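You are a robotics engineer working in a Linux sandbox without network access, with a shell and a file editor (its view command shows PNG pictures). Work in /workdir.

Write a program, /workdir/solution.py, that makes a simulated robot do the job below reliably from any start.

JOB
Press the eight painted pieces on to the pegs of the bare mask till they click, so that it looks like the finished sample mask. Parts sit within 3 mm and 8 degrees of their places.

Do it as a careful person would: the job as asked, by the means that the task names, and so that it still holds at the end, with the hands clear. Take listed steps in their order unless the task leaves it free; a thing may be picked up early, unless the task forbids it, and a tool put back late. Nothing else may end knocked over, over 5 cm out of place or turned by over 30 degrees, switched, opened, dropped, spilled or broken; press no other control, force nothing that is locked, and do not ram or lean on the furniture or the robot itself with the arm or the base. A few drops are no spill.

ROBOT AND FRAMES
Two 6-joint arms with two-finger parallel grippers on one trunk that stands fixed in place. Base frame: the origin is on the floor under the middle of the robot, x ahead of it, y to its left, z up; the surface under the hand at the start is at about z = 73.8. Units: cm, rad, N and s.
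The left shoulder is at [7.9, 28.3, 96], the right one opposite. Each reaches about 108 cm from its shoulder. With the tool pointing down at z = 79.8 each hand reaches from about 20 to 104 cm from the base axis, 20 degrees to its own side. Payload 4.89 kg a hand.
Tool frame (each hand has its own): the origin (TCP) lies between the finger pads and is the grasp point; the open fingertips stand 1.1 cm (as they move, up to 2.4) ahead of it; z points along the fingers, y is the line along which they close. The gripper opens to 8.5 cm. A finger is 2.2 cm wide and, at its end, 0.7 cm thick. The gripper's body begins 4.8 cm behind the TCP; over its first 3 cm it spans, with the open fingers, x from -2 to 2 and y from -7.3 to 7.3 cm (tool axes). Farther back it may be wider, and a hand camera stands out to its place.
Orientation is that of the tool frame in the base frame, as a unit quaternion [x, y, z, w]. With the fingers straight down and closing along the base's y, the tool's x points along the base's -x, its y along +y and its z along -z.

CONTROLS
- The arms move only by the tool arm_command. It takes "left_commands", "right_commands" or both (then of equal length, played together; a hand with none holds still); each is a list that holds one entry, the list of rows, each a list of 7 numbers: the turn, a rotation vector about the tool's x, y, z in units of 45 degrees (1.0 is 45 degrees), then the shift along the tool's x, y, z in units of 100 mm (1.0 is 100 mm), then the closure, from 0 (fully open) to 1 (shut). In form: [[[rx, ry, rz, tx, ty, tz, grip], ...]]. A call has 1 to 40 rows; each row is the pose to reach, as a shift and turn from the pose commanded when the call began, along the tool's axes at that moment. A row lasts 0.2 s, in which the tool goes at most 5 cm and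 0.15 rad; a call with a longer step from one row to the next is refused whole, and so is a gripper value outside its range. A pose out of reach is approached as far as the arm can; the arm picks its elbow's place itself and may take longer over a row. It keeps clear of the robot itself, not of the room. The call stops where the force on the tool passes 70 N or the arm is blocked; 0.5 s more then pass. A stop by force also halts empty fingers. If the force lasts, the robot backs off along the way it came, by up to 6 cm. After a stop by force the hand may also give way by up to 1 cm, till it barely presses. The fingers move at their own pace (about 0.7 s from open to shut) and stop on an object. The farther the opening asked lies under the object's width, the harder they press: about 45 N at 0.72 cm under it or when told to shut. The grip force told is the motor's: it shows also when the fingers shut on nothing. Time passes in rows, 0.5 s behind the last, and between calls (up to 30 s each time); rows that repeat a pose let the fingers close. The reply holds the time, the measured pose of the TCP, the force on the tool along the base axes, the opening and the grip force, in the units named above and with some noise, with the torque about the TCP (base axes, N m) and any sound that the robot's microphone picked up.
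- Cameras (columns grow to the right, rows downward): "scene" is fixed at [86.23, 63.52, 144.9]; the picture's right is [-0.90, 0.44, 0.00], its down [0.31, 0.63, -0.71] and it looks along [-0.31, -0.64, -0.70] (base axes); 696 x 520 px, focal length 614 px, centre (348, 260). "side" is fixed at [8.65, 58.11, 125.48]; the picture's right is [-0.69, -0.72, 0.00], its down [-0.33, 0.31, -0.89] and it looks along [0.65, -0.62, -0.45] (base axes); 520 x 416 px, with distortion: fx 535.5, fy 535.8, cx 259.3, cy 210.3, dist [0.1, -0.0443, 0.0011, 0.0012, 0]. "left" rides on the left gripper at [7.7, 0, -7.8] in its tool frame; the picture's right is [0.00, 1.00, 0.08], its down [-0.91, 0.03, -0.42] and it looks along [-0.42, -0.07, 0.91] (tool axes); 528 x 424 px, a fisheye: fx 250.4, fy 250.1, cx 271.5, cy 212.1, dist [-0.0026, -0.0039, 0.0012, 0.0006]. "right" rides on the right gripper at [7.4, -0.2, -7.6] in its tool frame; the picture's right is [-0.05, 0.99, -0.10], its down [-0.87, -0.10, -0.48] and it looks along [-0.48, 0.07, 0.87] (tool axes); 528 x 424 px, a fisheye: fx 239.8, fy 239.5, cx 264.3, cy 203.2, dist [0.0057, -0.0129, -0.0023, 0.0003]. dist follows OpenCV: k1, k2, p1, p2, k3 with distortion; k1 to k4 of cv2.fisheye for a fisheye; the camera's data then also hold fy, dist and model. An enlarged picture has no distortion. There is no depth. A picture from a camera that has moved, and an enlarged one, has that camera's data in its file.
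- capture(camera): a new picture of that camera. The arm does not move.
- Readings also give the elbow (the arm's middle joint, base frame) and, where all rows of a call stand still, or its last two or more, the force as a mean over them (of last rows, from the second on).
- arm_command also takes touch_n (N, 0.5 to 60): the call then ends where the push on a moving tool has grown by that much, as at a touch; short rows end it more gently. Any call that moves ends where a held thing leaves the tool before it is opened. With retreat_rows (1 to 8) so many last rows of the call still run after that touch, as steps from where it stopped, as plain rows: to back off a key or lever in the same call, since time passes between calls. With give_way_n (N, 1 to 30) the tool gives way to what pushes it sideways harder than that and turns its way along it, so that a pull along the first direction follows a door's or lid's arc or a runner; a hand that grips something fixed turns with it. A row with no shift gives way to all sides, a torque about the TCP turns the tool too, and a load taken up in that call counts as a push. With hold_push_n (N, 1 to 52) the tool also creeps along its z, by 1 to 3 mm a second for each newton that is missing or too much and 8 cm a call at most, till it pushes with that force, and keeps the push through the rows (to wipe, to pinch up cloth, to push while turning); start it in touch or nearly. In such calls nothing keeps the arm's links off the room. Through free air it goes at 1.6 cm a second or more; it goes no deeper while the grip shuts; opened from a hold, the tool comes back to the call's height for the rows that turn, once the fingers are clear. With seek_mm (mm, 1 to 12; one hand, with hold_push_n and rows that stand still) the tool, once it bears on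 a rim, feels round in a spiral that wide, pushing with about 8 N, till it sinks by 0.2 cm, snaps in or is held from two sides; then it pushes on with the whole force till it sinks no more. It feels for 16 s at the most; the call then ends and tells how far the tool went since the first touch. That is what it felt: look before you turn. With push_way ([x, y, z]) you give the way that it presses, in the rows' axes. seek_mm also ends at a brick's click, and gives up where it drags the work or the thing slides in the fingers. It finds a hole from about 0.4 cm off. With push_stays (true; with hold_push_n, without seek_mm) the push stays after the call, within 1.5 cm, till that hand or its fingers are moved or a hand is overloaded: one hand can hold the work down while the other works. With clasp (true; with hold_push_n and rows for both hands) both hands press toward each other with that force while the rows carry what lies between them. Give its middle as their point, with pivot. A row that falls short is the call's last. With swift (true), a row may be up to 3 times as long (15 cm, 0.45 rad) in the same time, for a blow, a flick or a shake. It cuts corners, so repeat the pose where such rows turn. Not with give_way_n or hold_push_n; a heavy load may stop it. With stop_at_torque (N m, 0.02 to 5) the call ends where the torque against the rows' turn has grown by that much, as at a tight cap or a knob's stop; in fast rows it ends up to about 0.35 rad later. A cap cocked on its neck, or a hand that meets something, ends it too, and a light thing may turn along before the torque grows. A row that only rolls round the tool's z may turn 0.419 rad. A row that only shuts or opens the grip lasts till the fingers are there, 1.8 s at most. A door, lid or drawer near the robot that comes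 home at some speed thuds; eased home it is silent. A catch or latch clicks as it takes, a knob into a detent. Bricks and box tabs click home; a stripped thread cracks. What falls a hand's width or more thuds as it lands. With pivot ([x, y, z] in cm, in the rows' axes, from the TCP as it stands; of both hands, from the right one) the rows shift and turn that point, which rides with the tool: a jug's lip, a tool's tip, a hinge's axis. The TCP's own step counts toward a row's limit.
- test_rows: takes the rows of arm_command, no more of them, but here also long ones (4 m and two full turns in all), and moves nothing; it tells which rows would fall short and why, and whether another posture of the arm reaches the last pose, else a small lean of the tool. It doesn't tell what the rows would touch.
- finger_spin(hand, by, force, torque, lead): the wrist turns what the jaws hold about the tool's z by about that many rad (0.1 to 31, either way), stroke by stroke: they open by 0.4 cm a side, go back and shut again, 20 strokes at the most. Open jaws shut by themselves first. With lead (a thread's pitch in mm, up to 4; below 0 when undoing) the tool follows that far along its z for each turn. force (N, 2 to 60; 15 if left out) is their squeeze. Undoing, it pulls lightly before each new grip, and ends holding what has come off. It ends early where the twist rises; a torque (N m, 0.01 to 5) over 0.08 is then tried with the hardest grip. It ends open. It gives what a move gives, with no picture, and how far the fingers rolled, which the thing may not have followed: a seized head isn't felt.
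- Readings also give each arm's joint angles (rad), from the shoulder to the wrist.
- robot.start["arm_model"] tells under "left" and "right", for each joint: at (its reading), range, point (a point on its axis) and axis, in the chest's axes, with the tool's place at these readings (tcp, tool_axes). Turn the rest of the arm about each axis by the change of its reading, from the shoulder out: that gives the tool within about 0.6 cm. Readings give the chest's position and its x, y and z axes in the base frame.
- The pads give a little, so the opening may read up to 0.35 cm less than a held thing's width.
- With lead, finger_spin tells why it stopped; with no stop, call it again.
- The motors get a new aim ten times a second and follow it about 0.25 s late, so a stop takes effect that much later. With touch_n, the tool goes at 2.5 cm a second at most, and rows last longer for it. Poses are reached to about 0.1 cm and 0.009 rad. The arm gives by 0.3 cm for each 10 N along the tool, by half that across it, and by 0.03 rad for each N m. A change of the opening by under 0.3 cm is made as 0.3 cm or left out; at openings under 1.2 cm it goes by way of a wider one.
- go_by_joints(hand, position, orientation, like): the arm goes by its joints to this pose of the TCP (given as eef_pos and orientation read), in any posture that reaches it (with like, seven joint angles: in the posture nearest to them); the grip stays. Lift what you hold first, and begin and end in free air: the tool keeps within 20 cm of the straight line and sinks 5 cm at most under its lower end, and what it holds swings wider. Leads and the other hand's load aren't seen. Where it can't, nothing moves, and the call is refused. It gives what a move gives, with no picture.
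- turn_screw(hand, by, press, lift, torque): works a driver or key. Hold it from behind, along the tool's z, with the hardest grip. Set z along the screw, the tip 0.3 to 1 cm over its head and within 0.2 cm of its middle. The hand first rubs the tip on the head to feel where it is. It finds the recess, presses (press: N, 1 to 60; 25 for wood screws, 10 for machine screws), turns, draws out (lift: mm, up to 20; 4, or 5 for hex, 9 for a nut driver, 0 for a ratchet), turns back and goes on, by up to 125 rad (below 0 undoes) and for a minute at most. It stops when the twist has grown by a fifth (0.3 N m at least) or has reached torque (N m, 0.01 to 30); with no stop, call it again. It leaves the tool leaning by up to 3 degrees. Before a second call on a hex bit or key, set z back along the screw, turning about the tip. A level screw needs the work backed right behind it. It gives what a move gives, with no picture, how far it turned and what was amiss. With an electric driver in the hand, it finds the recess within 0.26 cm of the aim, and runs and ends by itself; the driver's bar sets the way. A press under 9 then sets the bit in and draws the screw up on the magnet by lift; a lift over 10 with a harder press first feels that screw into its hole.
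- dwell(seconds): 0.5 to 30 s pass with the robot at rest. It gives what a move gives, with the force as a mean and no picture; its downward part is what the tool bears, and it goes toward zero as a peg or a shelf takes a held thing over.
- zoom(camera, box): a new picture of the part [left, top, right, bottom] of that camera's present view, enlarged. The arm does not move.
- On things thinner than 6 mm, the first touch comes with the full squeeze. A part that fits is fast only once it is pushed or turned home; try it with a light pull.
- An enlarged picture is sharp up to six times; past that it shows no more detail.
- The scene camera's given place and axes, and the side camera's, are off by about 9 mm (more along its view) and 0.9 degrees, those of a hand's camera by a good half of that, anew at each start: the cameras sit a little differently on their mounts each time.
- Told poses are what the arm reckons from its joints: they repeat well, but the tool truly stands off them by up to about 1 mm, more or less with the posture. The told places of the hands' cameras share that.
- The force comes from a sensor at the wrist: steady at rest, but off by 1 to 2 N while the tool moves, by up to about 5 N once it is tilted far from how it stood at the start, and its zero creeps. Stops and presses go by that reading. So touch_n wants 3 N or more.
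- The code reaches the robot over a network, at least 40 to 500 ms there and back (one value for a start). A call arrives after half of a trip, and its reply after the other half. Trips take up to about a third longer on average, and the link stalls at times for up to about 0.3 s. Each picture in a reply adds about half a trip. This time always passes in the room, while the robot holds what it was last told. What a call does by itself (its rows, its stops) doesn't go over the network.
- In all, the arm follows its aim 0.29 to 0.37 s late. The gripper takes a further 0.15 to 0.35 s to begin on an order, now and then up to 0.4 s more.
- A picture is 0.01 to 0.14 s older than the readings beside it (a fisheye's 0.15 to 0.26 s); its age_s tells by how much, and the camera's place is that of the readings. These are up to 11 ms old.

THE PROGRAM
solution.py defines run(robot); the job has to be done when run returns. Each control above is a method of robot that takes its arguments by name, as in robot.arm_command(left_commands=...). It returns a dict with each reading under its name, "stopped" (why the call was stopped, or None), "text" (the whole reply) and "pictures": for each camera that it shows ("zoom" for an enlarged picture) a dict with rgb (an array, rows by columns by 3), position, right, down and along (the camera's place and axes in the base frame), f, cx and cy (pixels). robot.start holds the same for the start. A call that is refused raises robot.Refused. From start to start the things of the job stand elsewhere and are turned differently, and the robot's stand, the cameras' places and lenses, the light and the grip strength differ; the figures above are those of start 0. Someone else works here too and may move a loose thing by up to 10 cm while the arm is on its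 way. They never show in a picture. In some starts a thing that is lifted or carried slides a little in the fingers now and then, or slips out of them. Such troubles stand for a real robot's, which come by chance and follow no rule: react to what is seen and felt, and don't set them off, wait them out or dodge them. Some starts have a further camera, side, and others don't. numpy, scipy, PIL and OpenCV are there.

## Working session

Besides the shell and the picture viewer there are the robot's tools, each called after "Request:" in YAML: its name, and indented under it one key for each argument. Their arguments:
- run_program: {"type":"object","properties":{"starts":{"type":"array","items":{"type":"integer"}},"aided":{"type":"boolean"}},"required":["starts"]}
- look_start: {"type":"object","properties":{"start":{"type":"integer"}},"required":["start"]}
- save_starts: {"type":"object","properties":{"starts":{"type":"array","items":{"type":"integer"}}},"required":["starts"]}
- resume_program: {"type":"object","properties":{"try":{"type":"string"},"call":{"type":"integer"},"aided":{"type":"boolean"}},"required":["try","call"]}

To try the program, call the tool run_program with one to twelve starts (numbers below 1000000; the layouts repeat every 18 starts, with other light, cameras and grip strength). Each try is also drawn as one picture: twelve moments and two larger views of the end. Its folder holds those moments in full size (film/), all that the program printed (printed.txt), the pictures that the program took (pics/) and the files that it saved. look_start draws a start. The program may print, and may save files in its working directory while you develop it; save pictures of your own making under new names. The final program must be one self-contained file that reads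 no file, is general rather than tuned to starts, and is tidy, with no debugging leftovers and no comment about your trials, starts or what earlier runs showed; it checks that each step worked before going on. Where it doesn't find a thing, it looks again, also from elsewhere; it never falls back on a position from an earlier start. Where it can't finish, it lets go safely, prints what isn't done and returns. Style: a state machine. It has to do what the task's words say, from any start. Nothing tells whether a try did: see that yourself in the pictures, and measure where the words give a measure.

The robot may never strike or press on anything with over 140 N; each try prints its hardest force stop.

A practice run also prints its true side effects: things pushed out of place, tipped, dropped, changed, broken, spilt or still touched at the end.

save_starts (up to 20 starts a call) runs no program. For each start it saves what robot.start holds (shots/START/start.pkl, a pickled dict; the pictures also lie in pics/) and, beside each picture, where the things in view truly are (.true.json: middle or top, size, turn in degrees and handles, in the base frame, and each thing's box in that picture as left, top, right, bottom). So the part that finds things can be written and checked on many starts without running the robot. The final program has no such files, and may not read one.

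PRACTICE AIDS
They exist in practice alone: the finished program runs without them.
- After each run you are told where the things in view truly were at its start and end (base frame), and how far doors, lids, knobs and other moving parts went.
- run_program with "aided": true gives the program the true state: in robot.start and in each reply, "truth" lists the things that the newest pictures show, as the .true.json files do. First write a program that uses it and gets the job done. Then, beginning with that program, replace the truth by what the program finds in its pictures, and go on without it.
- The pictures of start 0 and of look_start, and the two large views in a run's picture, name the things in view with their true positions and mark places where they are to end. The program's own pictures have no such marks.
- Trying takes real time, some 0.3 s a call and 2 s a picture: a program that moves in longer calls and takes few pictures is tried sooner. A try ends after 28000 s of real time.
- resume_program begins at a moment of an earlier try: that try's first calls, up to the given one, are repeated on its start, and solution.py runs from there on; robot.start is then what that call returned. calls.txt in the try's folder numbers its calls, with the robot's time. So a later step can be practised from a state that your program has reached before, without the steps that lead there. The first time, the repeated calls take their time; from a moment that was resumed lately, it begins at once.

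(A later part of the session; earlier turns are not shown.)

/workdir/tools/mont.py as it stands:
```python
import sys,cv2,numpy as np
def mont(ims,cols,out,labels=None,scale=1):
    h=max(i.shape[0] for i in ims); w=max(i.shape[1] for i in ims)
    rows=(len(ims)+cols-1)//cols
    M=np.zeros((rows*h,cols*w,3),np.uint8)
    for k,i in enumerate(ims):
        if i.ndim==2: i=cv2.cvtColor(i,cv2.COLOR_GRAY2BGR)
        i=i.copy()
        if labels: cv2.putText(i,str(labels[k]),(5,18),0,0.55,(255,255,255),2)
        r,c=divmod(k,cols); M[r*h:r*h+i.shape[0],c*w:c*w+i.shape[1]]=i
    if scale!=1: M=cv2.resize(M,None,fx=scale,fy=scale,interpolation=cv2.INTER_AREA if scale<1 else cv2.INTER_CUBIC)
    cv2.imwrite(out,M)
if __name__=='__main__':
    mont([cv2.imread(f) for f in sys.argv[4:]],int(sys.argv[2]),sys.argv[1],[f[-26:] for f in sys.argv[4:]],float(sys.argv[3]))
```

```bash
cd /workdir && cat src/70_job.py; cat dev/hook.py; cat mk.sh
```

```text
# ------------------------------------------------------- the state machine

OVERVIEW = 36.0  # height of the TCP above the table that is clear of everything on it
LOOK_HEIGHT, SEAT_HOVER = 5.0, 3.2
PIECE_SEEN, MASK_SEEN, MASK_GLIMPSED = 0.65, 0.45, 0.35  # least quality of a fit to believe it
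PRESS_FORCES = (12, 22, 31, 39, 46, 52, 52)
SIDEWAYS_GIVE, UPWARD_GIVE = 0.025, 0.055  # of the arm, in cm for each newton
CALIBRATION_VIEWS = (  # distance, roll, sideways and outward lean, aside
    (34, 0, 0, 0.25, 0), (25, 1.3, 0.3, 0.2, 0), (25, 0, 0, 0.25, 0.4),
    (25, 0, 0, 0.5, 0), (25, 0, 0, 0.25, -0.4), (25, -1.3, -0.3, 0.2, 0))


class State(Enum):
    SURVEY = auto()
    FIND_MASK = auto()
    CALIBRATE = auto()
    FIND_PIECES = auto()
    CHOOSE = auto()
    APPROACH = auto()
    GRASP = auto()
    CARRY = auto()
    ALIGN = auto()
    FOLLOW_MASK = auto()
    SET_ON = auto()
    INSPECT = auto()
    PRESS = auto()
    PUT_DOWN = auto()
    RECOVER = auto()
    FINAL_CHECK = auto()
    FINISH = auto()
    END = auto()


# How often a state may be entered without a further piece getting home.
PATIENCE = {State.SURVEY: 6, State.CALIBRATE: 3, State.APPROACH: 12, State.ALIGN: 20,
            State.RECOVER: 6, State.FINAL_CHECK: 4}


class Setback(Exception):
    """A move did not get to its end."""


class Job:
    """Each state is a method that does one step, checks it and names the next state."""

    def __init__(self, robot):
        self.robot, self.world = robot, World()
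        self.arms = [Arm(robot, "left"), Arm(robot, "right")]
        self.arm = self.arms[0]  # the one at work; the other waits aside
        self.visits, self.most_done = Counter(), 0
        self.overviews = []
        self.plan = self.grip = self.seat = self.turn = None
        self.misses = 0

    def run(self):
        state = State.SURVEY
        while state is not State.END:
            done = sum(seat.clicked for seat in self.world.seats)
            if done > self.most_done:
                self.visits, self.most_done = Counter(), done
            self.visits[state] += 1
            if self.visits[state] > PATIENCE.get(state, 60):
                state = State.FINISH
            try:
                state = getattr(self, state.name.lower())()
            except (Setback, self.robot.Refused) as trouble:
                print(f"{state.name.lower()} was cut short: {trouble}")
                state = State.END if state is State.FINISH else State.RECOVER
        self.report()

    def report(self):
        undone = [f"{seat.shape.name} ({'no click heard' if seat.filled else 'not fitted'})"
                  for seat in self.world.seats if not seat.clicked]
        print("Not done: " + ", ".join(undone) if undone else "All eight pieces are pressed home.")

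    # ---- moving and looking

    def go(self, arm, goal, settle=0):
        world, load = self.world, None
        if self.grip and arm is self.arm:
            load = apply(inverse(self.grip.pose), self.plan.piece.shape.corners * world.scale)
        poses = route(arm, world.room(), arm.within_reach(goal), world.table + OVERVIEW, load)
        self.insist(arm.follow(poses, settle))

    @staticmethod
    def insist(stopped):
        if stopped:
            raise Setback(stopped)

    def park(self, arm):
        aside = flat(42, 46 * arm.side, self.world.table + OVERVIEW) @ POINT_DOWN
        if apart(arm.pose, aside) > 2:
            self.go(arm, aside)

    def travel(self, arm, goal):
        """Bring an arm to rest at a pose, with the other one out of the way."""
        for other in self.arms:
            if other is not arm:
                self.park(other)
        self.arm = arm
        self.go(arm, goal, settle=3)

    def rise(self, height, settle=0):
        arm = self.arm
        self.insist(arm.move(arm.within_reach(raised(arm.pose, height)), 1.5, settle))

    def overlook(self, pose, radius):
        """An enlarged picture of a place on the table from high above."""
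        arm, point = self.arm, pose[:3, 3]
        sight = unit(apply(inverse(arm.pose), point) - arm.camera)
        steep = -(arm.pose[:3, :3] @ sight)[2] > 0.85
        if not (steep and abs(sight[1]) < 0.45 and -0.35 < sight[0] < 0.2 and radius < 10):
            arm = arm if self.grip else min(self.arms, key=lambda arm: norm(arm.base - point))
            goal = arm.looking_at(point, 43, lean=(0, 0.15))
            self.travel(arm, raised(goal, self.world.table + OVERVIEW - goal[2, 3]))
        return arm.zoom_on(pose, radius)

    def track_mask(self, view, reaches):
        """Bring the mask's pose up to date if it lies about where it lay. Gives the fit's quality."""
        world = self.world
        covers = [(seat.shape, world.home(seat)) for seat in world.seats if seat.filled]
        if self.grip:
            covers.append((self.plan.piece.shape, view.tool @ inverse(self.grip.pose)))
        edges = mask_edges(view, world.mask, world.scale, world.pegs())
        for shape, pose in covers:
            edges = edges[~view.behind(apply(world.mask, edges.points * world.scale),
                                       apply(pose, shape.corners * world.scale))]
        found = fit(view, edges, world.scale,
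                    world.lying(MASK, world.mask[:2, 3], yaw_of(world.mask)), LYING, reaches)
        if found.quality > MASK_GLIMPSED:
            world.mask = found.pose
        return found.quality

    def seek_mask(self, spot, reach):
        world = self.world
        guess = world.lying(MASK, spot)
        found = find_mask(self.overlook(guess, MASK.radius + reach), world.scale, guess,
                          world.pegs(), reach, LYING if world.calibrated else UNSCALED)
        if found.quality > MASK_SEEN:
            world.mask = found.pose
        return found.quality > MASK_SEEN

    def identify(self, view, spot, reach, lifts=(0,)):
        """Note the missing piece that the view shows near a spot, if there is one."""
        world, sightings = self.world, []
        for shape in world.missing_shapes():
            for lift in lifts:
                slack = LOOSE if lift else LYING
                found = find_piece(view, shape, world.scale, raised(world.lying(shape, spot), lift),
                                   reach, slack)
                known = [piece.pose for piece in world.pieces] + [
                    world.home(seat) for seat in world.seats if seat.filled]
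                if found.quality > PIECE_SEEN and all(apart(found.pose, pose) > 1 for pose in known):
                    sightings.append((found.quality - 0.05 * bool(lift),
                                      Piece(shape, found.pose, slack)))
        if sightings:
            piece = max(sightings, key=lambda sighting: sighting[0])[1]
            world.pieces.append(piece)
            world.chart.erase(footprint(piece.shape, piece.pose, world.scale), 1.8)

    def sits_right(self, view, seat, height):
        """Whether the view shows the piece on its pegs, at most so far above its place."""
        home = self.world.home(seat)
        found = refine_piece(view, seat.shape, self.world.scale, home, HELD)
        error = inverse(home) @ found.pose
        return (found.quality > PIECE_SEEN and norm(error[:2, 3]) < 0.25 and error[2, 3] < height
                and abs(yaw_of(error)) < 0.1 and tilt_of(error) < 0.2)

    def listen(self):
        """A snap tells that the piece at hand went home, a pop that it came loose again."""
        for sound in self.arm.heard:
            if sound in ("snap", "click", "pop"):
                self.seat.clicked = sound != "pop"
        self.arm.heard = []

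    # ---- states

    def survey(self):
        """Picture the whole table, from other places each time."""
        shift = polar(5.0, 2.4 * self.visits[State.SURVEY]) * (self.visits[State.SURVEY] > 1)
        self.overviews = []
        for arm in sorted(self.arms, key=lambda arm: arm is not self.arm):
            arm.opening = FULL_GAP
            for x, y, lean in ((-16, 38, 0), (10, 38, 0.25), (10, 12, 0.25), (-16, 12, 0)):
                place = MIDDLE + shift + (x, y * arm.side)
                self.travel(arm, rigid((*place, self.world.table + OVERVIEW), (0, -lean, 0))
                            @ POINT_DOWN)
                self.overviews.append(arm.capture())
        self.world.chart, self.world.pieces = Chart(self.overviews, self.world.table), []
        return State.FIND_MASK

    def find_mask(self):
        world = self.world
        spots = [(spot, 4) for spot in world.chart.mask_spots()]
        if world.calibrated:
            spots.insert(0, (world.mask[:2, 3], 11))
        if not any(self.seek_mask(spot, reach) for spot, reach in spots):
            return State.SURVEY
        world.chart.erase(footprint(MASK, world.mask, world.scale), 2.0)
        return State.FIND_PIECES if world.calibrated else State.CALIBRATE

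    def calibrate(self):
        """Views of the mask from all round tell its size, its height and how the cameras sit."""
        world, sightings = self.world, []
        guess = world.lying(MASK, world.mask[:2, 3])
        for arm in sorted(self.arms, key=lambda arm: arm is not self.arm):
            for distance, roll, sideways, outward, aside in CALIBRATION_VIEWS:
                poses = np.array([arm.looking_at(guess[:3, 3], distance, roll,
                                                 (sideways, outward + more), aside)
                                  for more in np.arange(0, 0.4, 0.05)])
                for pose in poses[arm.reaches(poses)][:1]:
                    self.travel(arm, pose)
                    view = arm.zoom_on(guess, MASK.radius + 1.5)
                    found = find_mask(view, 1.0, guess, world.pegs(), 4, UNSCALED)
                    if found.quality > 0.55:
                        sightings.append((view, found))
        if any(sum(view.arm is arm for view, _ in sightings) < 3 for arm in self.arms):
            return State.SURVEY
        mask, scale, fixes, misfit = calibrate(sightings)
        if misfit > 0.3:
            return State.SURVEY
        for arm in self.arms:
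            arm.camera_fix = fixes[arm]
        world.mask, world.scale, world.calibrated = mask, scale, True
        world.table = mask[2, 3] - MASK.thickness * scale
        world.chart = Chart(self.overviews, world.table)
        world.chart.erase(footprint(MASK, mask, scale), 2.0)
        return State.FIND_PIECES

    def find_pieces(self):
        """Look closely at the likely spots; if none holds a piece, also on and against things."""
        world, middle = self.world, self.world.mask[:2, 3]
        for rank, spots in enumerate(world.chart.piece_spots()):
            if rank == 2:
                if world.pieces:
                    break
                spots = cover(GROUND[footprint(MASK, world.mask, 1.15 * world.scale)], 4.0) + spots
            for spot in sorted(spots, key=lambda spot: -self.arm.side * spot[1]):
                if world.missing_shapes() and norm(spot - middle) < 55:
                    view = self.overlook(world.lying(EYE, spot), 7.5)
                    self.identify(view, spot, 4 if rank else 2.5, (0, 1.3, 2.6)[:1 + 2 * (rank > 1)])
        return State.CHOOSE

    def choose(self):
        world, plans = self.world, []
        if not world.free_seats():
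            return State.FINAL_CHECK
        order = [seat.shape for seat in world.free_seats()]
        for piece in sorted(world.pieces, key=lambda piece: order.index(piece.shape)):
            if piece.shape is CREST and any(plan.piece.shape is BROW for plan in plans):
                continue  # it would leave too little room for the fingers that hold the brow
            plan = plan_piece(world, self.arms, piece)
            if np.isfinite(plan.cost):
                plans.append(plan)
            if plan.cost < 1.5:
                break
        if not plans:
            return State.SURVEY
        self.plan = min(plans, key=lambda plan: plan.cost)
        return State.APPROACH

    def approach(self):
        """Hover over the piece and see that it is still there."""
        arm, piece, grip = self.plan.arm, self.plan.piece, self.plan.grip
        arm.opening = min(grip.width + PICK_PLAY, FULL_GAP)
        self.travel(arm, raised(piece.pose @ grip.pose, LOOK_HEIGHT))
        view = arm.zoom_on(piece.pose, piece.shape.radius + 1.5)
        found = refine_piece(view, piece.shape, self.world.scale, piece.pose, piece.slack, 0.8)
        if found.quality < PIECE_SEEN:
            return State.SURVEY
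        piece.pose = found.pose
        return State.GRASP

    def grasp(self):
        arm, piece, grip = self.arm, self.plan.piece, self.plan.grip
        goal = piece.pose @ grip.pose
        above = raised(goal, 2.0)
        self.insist(arm.follow([*arm.between(arm.pose, above, 0.5), *arm.between(above, goal, 0.4)],
                               settle=1, touch_n=8))
        arm.set_gap(0)
        if arm.gap < 1.0 or (grip.firm and abs(arm.gap - grip.width) > 0.5):
            return State.RECOVER
        self.world.pieces.remove(piece)
        self.grip, self.misses = Grip(inverse(piece.pose) @ arm.pose, arm.gap, grip.firm), 0
        self.rise(LOOK_HEIGHT)
        return State.CARRY if self.plan.direct else State.PUT_DOWN

    def carry(self):
        world = self.world
        cost, self.seat, self.turn = best_seat(world, self.arm, world.room(),
                                               self.plan.piece.shape, self.grip)
        if cost > self.plan.cost + 3:
            return State.PUT_DOWN
        self.travel(self.arm, raised(world.home(self.seat) @ self.turn @ self.grip.pose, SEAT_HOVER))
        return State.ALIGN

    def align(self):
        """Measure the pegs and the held piece in one picture."""
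        arm, world, shape = self.arm, self.world, self.seat.shape
        if self.track_mask(arm.capture(), (0.5, 0.25, 0.12)) < MASK_GLIMPSED:
            return State.FOLLOW_MASK
        held = arm.pose @ inverse(self.grip.pose)
        view = arm.zoom(np.vstack([apply(held, at_height(shape.rim * 1.3)),
                                   apply(world.home(self.seat), at_height(circle(12, 6.5), -1))]))
        self.track_mask(view, (0.18, 0.12, 0.08))
        found = refine_piece(view, shape, world.scale, held, HELD, 0.8)
        if found.quality < PIECE_SEEN:
            return State.PUT_DOWN
        self.grip.pose = inverse(found.pose) @ arm.pose
        goal = world.home(self.seat) @ self.turn @ self.grip.pose
        shifted = apart(goal, arm.pose) > 1.5 or norm(turn_of(inverse(goal) @ arm.pose)) > 0.2
        return State.CARRY if shifted or not arm.reaches(goal, 0.2, 0.02) else State.SET_ON

    def set_on(self):
        """Lower the holes over the pegs, and let go once the piece has sunk on to them."""
        arm = self.arm
        goal = self.world.home(self.seat) @ self.turn @ self.grip.pose
        for height in (2.2, 1.4):
            self.insist(arm.move(raised(goal, height), 0.4))
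        arm.heard = []
        arm.follow([raised(goal, height) for height in np.arange(1.3, -0.5, -0.12)], touch_n=5)
        if arm.gap < 0.5:
            return State.RECOVER
        if arm.pose[2, 3] - goal[2, 3] > 0.5:
            self.misses += 1
            self.rise(SEAT_HOVER - 1, settle=3)
            return State.ALIGN if self.misses < 4 else State.PUT_DOWN
        arm.set_gap(self.grip.width + RELEASE_PLAY)
        self.grip, self.seat.filled, self.seat.presses = None, True, 0
        self.rise(LOOK_HEIGHT, settle=3)
        return State.INSPECT

    def inspect(self):
        """See whether the piece is on its pegs, and whether it wants pressing."""
        seat, world = self.seat, self.world
        self.listen()
        view = self.arm.zoom_on(world.home(seat), 6.5)
        self.track_mask(view, (0.4, 0.2, 0.1))
        if not self.sits_right(view, seat, 0.8):
            return State.FINAL_CHECK
        return State.PRESS if seat.presses < (1 if seat.clicked else 3) else State.CHOOSE

    def press(self):
        """Push on the piece with the shut fingers, harder and harder till it clicks."""
        seat = self.seat
        arm, touch = plan_press(self.world, self.arms, self.arm, seat)
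        arm.opening = 0
        self.travel(arm, raised(touch, 2.5))
        seat.presses += 1
        if arm.move(raised(touch, -0.6), 0.2, touch_n=3):
            yielded = np.zeros(3)
            for force in PRESS_FORCES:
                aside = SIDEWAYS_GIVE * at_height(arm.force[:2])  # keeps the push straight
                yielded += aside
                stopped = arm.follow([rigid(aside) @ arm.pose], settle=7, hold_push_n=force,
                                     push_way=(-arm.pose[2, :3]).tolist())
                self.listen()
                if seat.clicked or stopped:
                    break
            else:
                arm.move(raised(arm.pose, -0.55), 0.1, settle=3)
            arm.move(rigid(UPWARD_GIVE * arm.force[2] * UP - yielded) @ arm.pose, 0.5)
        self.rise(1.5)
        arm.opening = 4.0
        self.rise(LOOK_HEIGHT - 2.5, settle=3)
        return State.INSPECT

    def follow_mask(self):
        """The mask is no longer where it lay."""
        if self.seek_mask(self.world.mask[:2, 3], 11):
            return State.CARRY
        return State.PUT_DOWN

    def put_down(self):
        """Lay the held piece on the table, to take it anew."""
        arm, world, shape = self.arm, self.world, self.plan.piece.shape
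        place = free_place(world, arm, shape, self.grip)
        goal = place @ self.grip.pose
        self.travel(arm, raised(goal, 3))
        arm.move(raised(goal, -0.5), 0.2, touch_n=4)
        arm.set_gap(arm.gap + PICK_PLAY)
        self.grip = None
        self.rise(LOOK_HEIGHT, settle=3)
        self.identify(arm.zoom_on(place, shape.radius + 2.5), place[:2, 3], 2)
        return State.CHOOSE

    def recover(self):
        """After a move that went wrong: free the hand and look at everything anew."""
        arm = self.arm
        arm.rest()
        if self.grip and arm.gap > 0.5:
            self.rise(3)
            return State.PUT_DOWN
        self.grip = None
        arm.set_gap(arm.gap + 1)
        self.rise(LOOK_HEIGHT)
        return State.SURVEY

    def final_check(self):
        """Look at the whole mask: every piece must sit in its place and must have clicked."""
        world = self.world
        if not self.seek_mask(world.mask[:2, 3], 11):
            return State.SURVEY
        for seat in world.seats:
            if seat.filled and not self.sits_right(self.arm.zoom_on(world.home(seat), 6), seat, 1.0):
                seat.filled = seat.clicked = False
        for self.seat in world.seats:
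            if self.seat.filled and not self.seat.clicked and self.seat.presses < 3:
                return State.PRESS
        return State.SURVEY if world.free_seats() else State.FINISH

    def finish(self):
        if self.grip:
            self.put_down()
        for arm in self.arms:
            self.park(arm)
        return State.END


def run(robot):
    Job(robot).run()


import pickle as _pk, time as _tm, traceback as _tb
_LOG = []; _F = open('dbg.txt', 'w'); np.set_printoptions(precision=3, suppress=True, linewidth=200); _X = {}
def dbg(*a):
    _F.write(' '.join(str(round(float(x), 3)) if isinstance(x, (float, np.floating)) else str(x) for x in a) + '\n'); _F.flush()
def pstr(T): return f"{T[:3,3].round(2)} {np.degrees(turn_of(T)).round(1)}"
class _Rob:
    def __init__(s, r): s._r = r; s.start = r.start; s.Refused = r.Refused; s.n = 0; s.last = r.start; s._note('start', r.start); s.truth = {}
    def _note(s, tag, r):
        for c, p in r.get('pictures', {}).items():
            p = dict(p); p['rgb'] = cv2.imencode('.png', p['rgb'])[1]
            J = _X.get('job'); w = J and J.world
            st = J and dict(mask=w.mask, scale=w.scale, table=w.table, fix={a.name: a.camera_fix for a in J.arms}, filled=[x.filled for x in w.seats], grip=J.grip and J.grip.pose.copy(), seat=J.seat and w.seats.index(J.seat), piece=J.plan and (J.plan.piece.shape.name, J.plan.piece.pose))
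            _LOG.append(dict(tag=tag, state=_X.get('state'), st=st, n=s.n, cam=c, pic=p, read={k: v for k, v in s.last.items() if k not in ('pictures', 'text', 'truth', 'arm_model')}, truth=r.get('truth')))
    def __getattr__(s, k):
        def call(**kw):
            r = getattr(s._r, k)(**kw); s.n += 1
            if k in ('capture', 'zoom'):
                s._note((k, kw['camera']), r); dbg(f'   #{s.n} {k} {kw["camera"]} {kw.get("box","")} pic{len(_LOG)-1}'); s.truth = r.get('truth', s.truth)
            elif 'time_s' in r:
                s.last = r; h = s.h = 'left' if 'left_commands' in kw else 'right' if 'right_commands' in kw else getattr(s, 'h', 'left')
                dbg(f'   #{s.n} {k[:5]} {h} t={r["time_s"]}', r[h + '_eef_pos'], 'F', r[h + '_contact_force'], 'gap', r[h + '_finger_gap'], r[h + '_gripper_force'], {a: np.round(b,1).tolist() for a, b in kw.items() if 'commands' not in a} or '', 'HEARD ' + str(r['heard']) if r.get('heard') else '', ('TOUCH' if 'as much as was asked' in r['stopped'] else 'STOP ' + r['stopped']) if r['stopped'] else '')
            return r
        return call
def _wrap(owner, name, after):
    get = owner.get if isinstance(owner, dict) else lambda n: getattr(owner, n)
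    f = get(name)
    def g(*a, **k):
        r = f(*a, **k); after(r, *a, **k); return r
    owner.__setitem__(name, g) if isinstance(owner, dict) else setattr(owner, name, g)
def _state(name):
    f = getattr(Job, name)
    def g(s):
        _X['job'] = s; _X['state'] = name; dbg('==', name.upper(), s.plan.piece.shape.name if s.plan else '', 'cpu %.0f' % _tm.process_time()); return f(s)
    setattr(Job, name, g)
for _s in State:
    if _s is not State.END: _state(_s.name.lower())
_G = globals()
def _a(r, view, shape, scale, guess, *a, **k):
    if _X['state'] != 'find_pieces': dbg('  refine', shape.name, 'q', r.quality, 'd', pstr(inverse(guess) @ r.pose))
_wrap(_G, 'refine_piece', _a)
_wrap(_G, 'find_piece', lambda r, view, shape, *a, **k: r.quality > .45 and dbg('  find', shape.name, 'q', r.quality, pstr(r.pose)))
_wrap(_G, 'find_mask', lambda r, *a, **k: dbg('  findmask q', r.quality, pstr(r.pose)))
def _a(r, view, edges, scale, guess, *a, **k):
    if _tb.extract_stack(limit=3)[0].name == 'track_mask': dbg('  track q', r.quality, len(r.edges.points) if r.edges else 0, 'd', pstr(inverse(guess) @ r.pose))
_wrap(_G, 'fit', _a)
_wrap(_G, 'calibrate', lambda r, *a: dbg('  CAL', pstr(r[0]), 'scale', r[1], 'table', r[0][2, 3] - 1.8 * r[1], 'misfit', r[3], [pstr(x) for x in r[2].values()]))
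def _a(r, world, arms, piece):
    T = piece.pose @ r.grip.pose; j = r.arm.joints(T)
    dbg('  plan', piece.shape.name, piece.pose[:2, 3].round(1), 'cost', r.cost, r.arm.name, 'w', r.grip.width, 'lean', np.arccos(-T[2, 2].clip(-1, 1)), 'spare', j[1], 'roll', j[2], 'direct' if r.direct else 'DETOUR', '' if r.grip.firm else 'LOOSE')
_wrap(_G, 'plan_piece', _a)
_run = run
def run(robot):
    try: _run(_Rob(robot))
    except Exception: dbg(_tb.format_exc()); print(_tb.format_exc()[-600:])
    dbg('cpu', _tm.process_time())
    _pk.dump(dict(log=_LOG), open('log.pkl', 'wb'))
#!/bin/sh
cd /workdir
if [ "$1" = final ]; then cat src/*.py > solution.py; else cat src/*.py $1 dev/hook.py > solution.py; fi
python3 -c "import ast;ast.parse(open('solution.py').read())" && wc -l solution.py
```

```bash
cd /workdir && cat tools/ed.py tools/rep.py tools/ld.py; cat dev/t_plan.py; ls dev runs
```

```text
def sub(f,*pairs):
    f='/workdir/src/'+f if '/' not in f else f
    s=open(f).read()
    for a,b in pairs:
        assert s.count(a)==1,(f,a,s.count(a)); s=s.replace(a,b)
    open(f,'w').write(s)
def between(f,a,b,new):
    f='/workdir/src/'+f if '/' not in f else f
    s=open(f).read(); i=s.index(a); j=s.index(b,i) if b else len(s); open(f,'w').write(s[:i]+new+s[j:])
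import sys,glob,re,collections
def short(d,lo=0,hi=999,w=420,calls=False):
    L=[]
    for l in open(d+'/dbg.txt'):
        l=re.sub(r'\s+',' ',l).strip().replace('[ ','[').replace(' ]',']')
        if l.startswith('=='): L.append(re.sub(r' cpu \d+','',l[3:]))
        elif not l.startswith('#') or calls or 'STOP' in l: L[-1]+=' | '+l
        elif 'HEARD' in l: L[-1]+=' | '+l.split()[0]+' '+l[l.index('HEARD'):]
    for k,l in enumerate(L):
        if lo<=k<=hi: print(k,l[:w])
def summ(d):
    t=open(d+'/dbg.txt').read()
    ab=dict(SURVEY='S',FIND_MASK='m',CALIBRATE='K',FIND_PIECES='f',CHOOSE=' ',APPROACH='a',GRASP='g',CARRY='c',ALIGN='l',FOLLOW_MASK='M',SET_ON='s',INSPECT='i',PRESS='p',PUT_DOWN='D',RECOVER='R',FINAL_CHECK='F',FINISH='.')
    seq=''.join(ab.get(a,'<'+a+'>') if a!='APPROACH' else b[:2].upper()+':' for a,b in re.findall(r'^== (\w+) (\w*)',t,re.M))
    cal=re.findall(r'scale (\S+) table (\S+) misfit (\S+)',t)
    snaps=[(re.search(r"hold_push_n': (\d+)",l) or [0,'-'])[1]+('' if 'HEARD snap ' in l else l[l.index('HEARD')+5:].strip()[:12]) for l in t.split('\n') if 'HEARD' in l]
    print(d[5:],seq.replace('gclsipi','+'),cal,'snap',' '.join(snaps),re.findall(r'^cpu (\d+)',t,re.M),'TRACEBACK' if 'Traceback' in t else '')
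if __name__=='__main__':
    if sys.argv[1]=='s':
        for d in sorted(glob.glob('runs/*'),key=lambda d:int(d[5:].split('_')[0])):
            if int(d[5:].split('_')[0])>=int(sys.argv[2]): summ(d)
    else: short('runs/%03d_start%s'%(int(sys.argv[2].split('_')[0]),sys.argv[2].split('_')[1]),*map(int,sys.argv[3:]),calls=sys.argv[1]=='c')
import pickle,cv2,numpy as np,sys,glob
sys.path.insert(0,'/workdir/tools'); sys.path.insert(0,'/workdir/dev')
from mont import mont as _m
def load(d):
    D=pickle.load(open(f'/workdir/runs/{d}/log.pkl','rb'))
    for e in D['log']: e['pic']['rgb']=cv2.imdecode(e['pic']['rgb'],1)
    return D
def pics(D,tag,hand=None):
    return [e for e in D['log'] if e['tag'][0]==tag and (hand is None or e['tag'][1]==hand)]
def show(ims,cols,out='/workdir/tmp/a.png',labels=None,scale=1):
    _m([np.ascontiguousarray(np.clip(i,0,255).astype(np.uint8)[...,::-1] if i.ndim==3 else np.clip(i,0,255).astype(np.uint8)) for i in ims],cols,out,labels,scale)
import types
def core():
    m=types.ModuleType('core'); sys.modules['core']=m
    src=''.join(open(f).read() for f in sorted(glob.glob('/workdir/src/*.py')))
    open('/workdir/tmp/core.py','w').write(src)
    exec(compile(src,'/workdir/tmp/core.py','exec'),m.__dict__); return m
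class FA:
    def __init__(s,n): s.name=n; s.camera_fix=np.eye(4)
def mkview(S,e,arm):
    r=e['read']; h=arm.name
    arm.pose=S.rigid(r[h+'_eef_pos'],S.Rotation.from_quat(r[h+'_orientation']).as_rotvec()); arm.gap=r[h+'_finger_gap']
    return S.View(e['pic'],arm)
np.set_printoptions(precision=3,suppress=True,linewidth=200)
def restore(S,e):
    st=e['st']; w=S.World(); w.mask,w.scale,w.table,w.calibrated=st['mask'],st['scale'],st['table'],True
    for s,f in zip(w.seats,st['filled']): s.filled=f
    a=FA(e['tag'][1]); a.camera_fix=st['fix'][a.name]; v=mkview(S,e,a)
    J=S.Job.__new__(S.Job); J.world=w; J.arm=a; J.grip=None if st['grip'] is None else S.Grip(st['grip'],a.gap,True)
    J.seat=None if st['seat'] is None else w.seats[st['seat']]
    if st['piece']: J.plan=S.Plan(0,a,S.Piece(getattr(S,st['piece'][0].upper()),st['piece'][1]),None,True)
    return J,v
def world_of(S,d,upto=None):
    D=load(d); s=int(d.split('start')[1]); L=D['log']
    e=[x for x in L if x['state']=='approach'][0]; J,_=restore(S,e); w=J.world
    class Rb: start=pickle.load(open(f'/workdir/shots/{s%18}/start.pkl','rb'))
    arms=[S.Arm(Rb,h) for h in('left','right')]; fa={h:FA(h) for h in('left','right')}
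    for h in fa: fa[h].camera_fix=e['st']['fix'][h]
    V=[mkview(S,x,fa[x['tag'][1]]) for x in L if x['state']=='survey'][:8]
    w.chart=S.Chart(V,w.table); w.chart.erase(S.footprint(S.MASK,w.mask,w.scale),2.)
    for x in L:
        if x['state']=='approach':
            n,p=x['st']['piece']; sh=getattr(S,n.upper())
            if sh in w.missing_shapes() and all(S.apart(p,q.pose)>2 for q in w.pieces) and w.chart.things[tuple(S.cells(p[:3,3]))]: w.pieces.append(S.Piece(sh,p))
    for p in w.pieces: w.chart.erase(S.footprint(p.shape,p.pose,w.scale),1.8)
    return w,arms,D
def explain(S,arm,room,T,gap):
    P=T[None]; return np.array([S.box_clearance(room,P,b,1.)[0] for b in S.finger_boxes(gap)+S.BODY_BOXES]).round(1),room.clearance(arm.joints(P)[0]-5*S.UP)[0].round(1),round(S.effort(arm,room,P,gap)[0],2)
def draw(S,w,plans=()):
    H=w.chart.heights.copy()
    for p in w.pieces: H[S.footprint(p.shape,p.pose,w.scale)]=1.2
    H[S.footprint(S.MASK,w.mask,w.scale)]=1.7
    im=cv2.applyColorMap(np.clip(H*7+15,0,255).astype(np.uint8),cv2.COLORMAP_JET)[...,::-1].copy()*(H>0)[...,None].astype(np.uint8)
    for arm,T,gap in plans:
        for b in S.finger_boxes(gap)+S.BODY_BOXES:
            c=np.array(np.meshgrid(*zip(*b))).reshape(3,-1).T; cv2.polylines(im,[cv2.convexHull(S.cells(S.apply(T,c))[:,::-1].copy())],True,(255,255,255),1)
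        cv2.polylines(im,[S.cells(arm.joints(T)[0])[:,::-1].copy()],False,(255,0,255),2)
    return im
import sys,time; sys.path.insert(0,'/workdir/tools')
from ld import *
S=core(); ims=[]
for d in sys.argv[1:]:
    w,arms,D=world_of(S,d); pl=[]
    for p in w.pieces:
        t0=time.time(); r=S.plan_piece(w,arms,p); T=p.pose@r.grip.pose; j=r.arm.joints(T)
        if r.cost>.9:
            print(d,p.shape.name,p.pose[:2,3].round(0),'cost %.2f'%r.cost,r.arm.name,'w %.1f lean %.2f spare %.1f roll %.1f'%(r.grip.width,np.arccos(-T[2,2].clip(-1,1)),j[1],j[2]),r.direct,r.grip.firm,'t %.1f'%(time.time()-t0),*explain(S,r.arm,w.room(p),T,r.grip.width+1.6)); pl.append((r.arm,T,r.grip.width+1.6))
    ims.append(draw(S,w,pl))
show(ims,2 if len(ims)<5 else 3)
dev:
ba0.py
ba1.py
collect.py
exp1.py
exp2.py
hook.py
mm.py
pm0.py
t_bias.py
t_cal.py
t_chart.py
t_ground.py
t_model.py
t_plan.py
t_rim.py

runs:
002_start0
003_start0
004_start0
004_start1
004_start2
004_start3
004_start4
004_start5
004_start6
004_start7
004_start8
005_start0
006_start0
007_start0
008_start0
009_start0
010_start0
011_start1
011_start2
011_start3
011_start4
011_start5
011_start6
011_start7
011_start8
```

```bash
cd /workdir && python3 tools/rep.py s 11; python3 tools/rep.py c 11_1 0 2000 170 | sed -n 95,175p
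```

```text
011_start3 SmKf EY:gRSmf EY:+ EY:+ BR:gcRSmf BR:+ MO:+ NO:+ EA:+ EA:+ Smf Smf CR:gD Smf CR:+ F. [('1.055', '74.09', '0.084')] snap 22 31 - 39 12 22 22 39 ['77'] 
011_start8 SmKf EY:+ BR:gclslslsipi CR:gclslsipi MO:+ NO:+ EA:+ EA:+ EY:+ F. [('1.065', '72.911', '0.066')] snap 31 12 31 - 12 12 12 31 ['18'] 
011_start6 SmKf EY:+ EY:+ BR:+ CR:+ MO:+ EA:+ EA:gclslsipi NO:gD NO:+ F. [('0.933', '73.564', '0.075')] snap 31 31 46 31 - 39 39 12 ['20'] 
011_start7 SmKf EY:+ EY:gclslsipi BR:gclslsipi CR:+ MO:+ NO:+ EA:+ EA:+ F. [('0.997', '74.892', '0.102')] snap 22 31 22 12 12 12 12 22 ['16'] 
011_start1 SmKf EY:+ EY:+ BR:+ CR:+ MO:+ NO:Smf NO:+ EA:+ EA:gD EA:+ F. [('0.953', '73.368', '0.051')] snap 31 31 22 22 12 - 31 31 ['24'] 
011_start5 SmKf EY:+ EY:+ BR:gRSmf NO:+ EA:+ EA:gcRSmf CR:gclslsipi EA:+ MO:gD MO:+ Smf BR:+ F. [('0.954', '73.56', '0.063')] snap 22 22 - 22 -thud STOP st 31 22 12 22 ['39'] 
011_start4 SmKf EY:gclslsipi EY:+ BR:+ CR:Smf CR:gclslsipi MO:+ NO:+ EA:+ EA:+ F. [('1.041', '73.308', '0.05')] snap 22 31 31 39 52 - 12 22 ['22'] 
011_start2 SmKf EY:+ EY:+ BR:+ CR:+ MO:+ NO:+ EA:+ EA:+ F. [('1.079', '73.694', '0.065')] snap 22 22 - - 22 - 22 31 ['17'] 
```

```bash
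cd /workdir && python3 tools/rep.py c 11_8 12 36 900
```

```text
12 INSPECT eye | #85 zoom right [189, 158, 362, 311] pic37 | track q 0.819 186 d [0.02 -0. -0.01] [0. 0. 0.] | refine eye q 0.964 d [-0.02 -0.03 -0.07] [0.8 -1. 0.]
13 CHOOSE eye | plan eye [105.9 14.3] cost 2.602 left w 3.401 lean 0.8 spare 1.074 roll 2.789 direct | plan brow [82.3 -7.7] cost 0.223 right w 1.742 lean 0.001 spare 8.57 roll -1.144 direct
14 APPROACH brow | #86 arm_c right t=180.8 [82.86, -7.77, 80.33] F [0.8, 0.4, -0.4] gap 3.4 0.1 | #87 zoom right [194, 157, 368, 313] pic38 | refine brow q 0.935 d [0.01 -0.02 0.2] [-0. 0. 0.]
15 GRASP brow | #88 arm_c right t=184.6 [82.8, -7.87, 75.54] F [0.1, 0.1, 0.2] gap 3.4 0.1 {'touch_n': 8} | #89 arm_c right t=186.2 [82.81, -7.87, 75.55] F [0.1, 0.0, 0.4] gap 1.76 34.5 | #90 arm_c right t=187.7 [82.75, -7.87, 80.59] F [0.6, 0.0, -1.1] gap 1.76 34.5
16 CARRY brow | #91 arm_c right t=194.6 [59.48, -0.36, 80.64] F [0.3, -0.3, -1.2] gap 1.76 34.9
17 ALIGN brow | #92 capture right pic39 | track q 0.629 317 d [0.05 0.04 0.02] [-0.1 0. -0.] | #93 zoom right [195, 161, 363, 361] pic40 | track q 0.66 66 d [0.01 -0.03 0.04] [-0. -0. -0.2] | refine brow q 0.907 d [0.03 0.02 0.03] [-0.1 -0. -0.]
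18 SET_ON brow | #94 arm_c right t=196.7 [59.53, -0.33, 79.73] F [0.6, 0.0, -0.3] gap 1.76 34.3 | #95 arm_c right t=198.1 [59.47, -0.33, 78.85] F [0.5, 0.5, -0.8] gap 1.76 34.8 | #96 arm_c right t=200.4 [59.46, -0.33, 78.37] F [2.8, -1.3, 0.7] gap 1.76 34.8 {'touch_n': 5} TOUCH | #97 arm_c right t=202.2 [59.37, -0.25, 80.57] F [0.2, -0.1, -0.9] gap 1.76 35.0
19 ALIGN brow | #98 capture right pic41 | track q 0.636 315 d [0.01 0.02 0.01] [-0.1 0. 0.1] | #99 zoom right [197, 163, 365, 360] pic42 | track q 0.636 56 d [0.03 -0.02 0.05] [0. -0. -0.1] | refine brow q 0.924 d [-0.02 0.02 0.] [-0.1 -0.1 0.1]
20 SET_ON brow | #100 arm_c right t=204.2 [59.45, -0.33, 79.71] F [0.0, 0.3, -0.2] gap 1.76 34.8 | #101 arm_c right t=205.4 [59.51, -0.27, 78.84] F [0.4, 0.5, 0.1] gap 1.76 34.4 | #102 arm_c right t=207.7 [59.44, -0.18, 78.52] F [0.0, 0.3, 0.0] gap 1.76 34.8 {'touch_n': 5} TOUCH | #103 arm_c right t=209.5 [59.43, -0.2, 80.73] F [0.4, 0.5, -1.5] gap 1.76 35.0
21 ALIGN brow | #104 capture right pic43 | track q 0.628 311 d [-0.03 0.03 0.02] [-0.1 0.1 0.1] | #105 zoom right [196, 162, 363, 361] pic44 | track q 0.587 54 d [0.03 -0.03 0.05] [0. 0. 0.] | refine brow q 0.918 d [0. -0.01 0.02] [0. 0. -0.]
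22 SET_ON brow | #106 arm_c right t=211.5 [59.45, -0.37, 79.7] F [0.0, -0.3, -0.9] gap 1.76 34.8 | #107 arm_c right t=212.9 [59.41, -0.25, 78.84] F [0.1, 0.5, -0.1] gap 1.76 34.1 | #108 arm_c right t=217.0 [59.51, -0.22, 77.47] F [0.3, 0.3, 0.6] gap 1.76 34.5 {'touch_n': 5} TOUCH | #109 arm_c right t=218.4 [59.51, -0.22, 77.47] F [0.3, 0.4, -0.7] gap 2.48 0.1 | #110 arm_c right t=220.6 [59.49, -0.24, 82.45] F [0.1, -0.3, -1.0] gap 2.48 0.0
23 INSPECT brow | #111 zoom right [193, 159, 367, 315] pic45 | track q 0.75 87 d [0.07 -0.01 0.01] [0. -0. -0.5] | refine brow q 0.91 d [-0.11 -0.04 -0.08] [-0.1 0.3 0.7]
24 PRESS brow | #112 arm_c right t=223.1 [59.95, -0.07, 81.03] F [0.3, 0.2, -0.6] gap 0.0 28.5 | #113 arm_c right t=226.6 [59.93, -0.12, 78.66] F [0.0, -0.3, -0.4] gap 0.0 25.2 {'touch_n': 3} TOUCH | #114 arm_c right t=229.0 [59.99, -0.13, 78.51] F [-2.1, -2.2, 12.4] gap 0.0 25.0 {'hold_push_n': 12, 'push_way': [0.0, 0.0, 1.0]} HEARD snap | #115 arm_c right t=230.2 [59.99, -0.09, 78.61] F [-0.1, 0.2, -0.7] gap 0.0 27.9 | #116 arm_c right t=231.4 [59.98, -0.13, 80.21] F [0.4, 0.5, -0.9] gap 0.0 28.8 | #117 arm_c right t=233.2 [59.93, -0.14, 82.69] F [0.2, 0.0, -0.7] gap 4.0 0.0
25 INSPECT brow | #118 zoom right [188, 156, 361, 312] pic46 | track q 0.761 86 d [0.01 -0.01 0.] [0. -0. -0.1] | refine brow q 0.885 d [-0.13 -0.03 -0.19] [0. 0.2 0.4]
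26 CHOOSE brow | plan eye [105.9 14.3] cost 2.591 left w 3.401 lean 0.8 spare 1.074 roll 2.789 direct | plan crest [56.5 -23.9] cost 0.129 right w 4.684 lean 0.0 spare 39.487 roll 1.056 direct
27 APPROACH crest | #119 arm_c right t=237.2 [56.73, -24.13, 80.13] F [0.2, 0.1, -0.6] gap 6.28 0.1 | #120 zoom right [219, 193, 330, 293] pic47 | refine crest q 0.945 d [-0.01 0.03 0.11] [-0. 0. 0.]
28 GRASP crest | #121 arm_c right t=240.8 [56.62, -24.09, 75.37] F [0.2, 0.2, -0.3] gap 6.28 0.2 {'touch_n': 8} | #122 arm_c right t=243.0 [56.63, -24.08, 75.38] F [0.3, 0.2, -0.5] gap 4.6 34.1 | #123 arm_c right t=244.6 [56.63, -24.08, 80.36] F [-0.1, 0.1, -1.0] gap 4.6 34.4
29 CARRY crest | #124 arm_c right t=248.5 [56.38, -0.82, 80.49] F [-0.1, 0.4, -0.7] gap 4.6 34.2
30 ALIGN crest | #125 capture right pic48 | track q 0.713 57 d [-0.06 0.13 0.26] [-0.1 0. 0.1] | #126 zoom right [182, 155, 367, 320] pic49 | track q 0.729 51 d [0.02 -0.1 -0.03] [-0. 0. 0.1] | refine crest q 0.936 d [-0.04 0.03 0.07] [-0.6 0.2 -0.3]
31 SET_ON crest | #127 arm_c right t=250.5 [56.51, -0.81, 79.38] F [0.5, 0.2, -0.7] gap 4.6 34.6 | #128 arm_c right t=251.9 [56.5, -0.82, 78.58] F [0.7, 0.6, -0.5] gap 4.6 33.8 | #129 arm_c right t=254.0 [56.52, -0.81, 78.16] F [0.4, 0.2, -0.9] gap 4.6 34.6 {'touch_n': 5} TOUCH | #130 arm_c right t=255.8 [56.51, -0.81, 80.33] F [0.6, 0.6, -1.4] gap 4.6 34.1
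32 ALIGN crest | #131 capture right pic50 | track q 0.691 56 d [0. 0.15 0.26] [-0.1 0. 0.4] | #132 zoom right [180, 153, 366, 322] pic51 | track q 0.786 55 d [-0.02 -0.1 -0.04] [-0. 0. -0.4] | refine crest q 0.955 d [-0.04 -0.02 -0.01] [-0.6 0.1 0.]
33 SET_ON crest | #133 arm_c right t=257.7 [56.35, -0.8, 79.37] F [0.4, 0.1, -0.8] gap 4.6 34.3 | #134 arm_c right t=259.1 [56.44, -0.87, 78.56] F [0.3, -0.1, -0.7] gap 4.6 34.2 | #135 arm_c right t=262.5 [56.5, -0.84, 77.28] F [0.0, 0.4, -0.2] gap 4.6 34.4 {'touch_n': 5} TOUCH | #136 arm_c right t=263.9 [56.5, -0.85, 77.29] F [-0.1, 0.3, -0.4] gap 5.28 0.1 | #137 arm_c right t=266.1 [56.46, -0.84, 82.29] F [-0.1, 0.4, -1.3] gap 5.28 0.1
34 INSPECT crest | #138 zoom right [186, 154, 362, 314] pic52 | track q 0.714 50 d [0.02 0.06 -0.03] [-0. 0. -0.] | refine crest q 0.923 d [-0.02 -0.11 0.09] [-0.7 0.4 0.]
35 PRESS crest | #139 arm_c right t=268.5 [56.09, -0.93, 80.98] F [0.0, 0.3, -0.7] gap 0.0 27.9 | #140 arm_c right t=272.0 [56.12, -0.92, 78.65] F [0.0, 0.2, 0.3] gap 0.0 25.2 {'touch_n': 3} TOUCH | #141 arm_c right t=274.4 [56.14, -0.91, 78.63] F [-1.3, 0.4, 12.3] gap 0.0 24.4 {'hold_push_n': 12, 'push_way': [-0.0, -0.0, 1.0]} | #142 arm_c right t=276.8 [56.13, -0.89, 78.62] F [-4.0, -1.4, 23.8] gap 0.0 24.6 {'hold_push_n': 22, 'push_way': [0.0, -0.0, 1.0]} | #143 arm_c right t=279.1 [56.09, -0.92, 78.53] F [-2.8, -3.0, 34.9] gap 0.0 24.5 {'hold_push_n': 31, 'push_way': [-0.0, -0.0, 1.0]} HEARD snap | #144 arm_c right t=280.7 [56.09, -0.93, 78.91] F [0.3, 0.6, -0.6] gap 0.0 28.4 | #145 arm_c right t=281.9 [56.09, -0.92, 80.48] F [0.3, 0.2, -1.2] gap 0.0 28.3 | #146 arm_c right t=283.7 [56.07, -0.92, 82.94] F [-0.3, 0.1, -0.5] gap 4.0 0.1
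36 INSPECT crest | #147 zoom right [189, 156, 360, 311] pic53 | track q 0.786 55 d [0. 0.01 0.] [-0. -0. -0.] | refine crest q 0.955 d [-0.01 -0.13 -0.08] [-0.6 0.4 0.]
```

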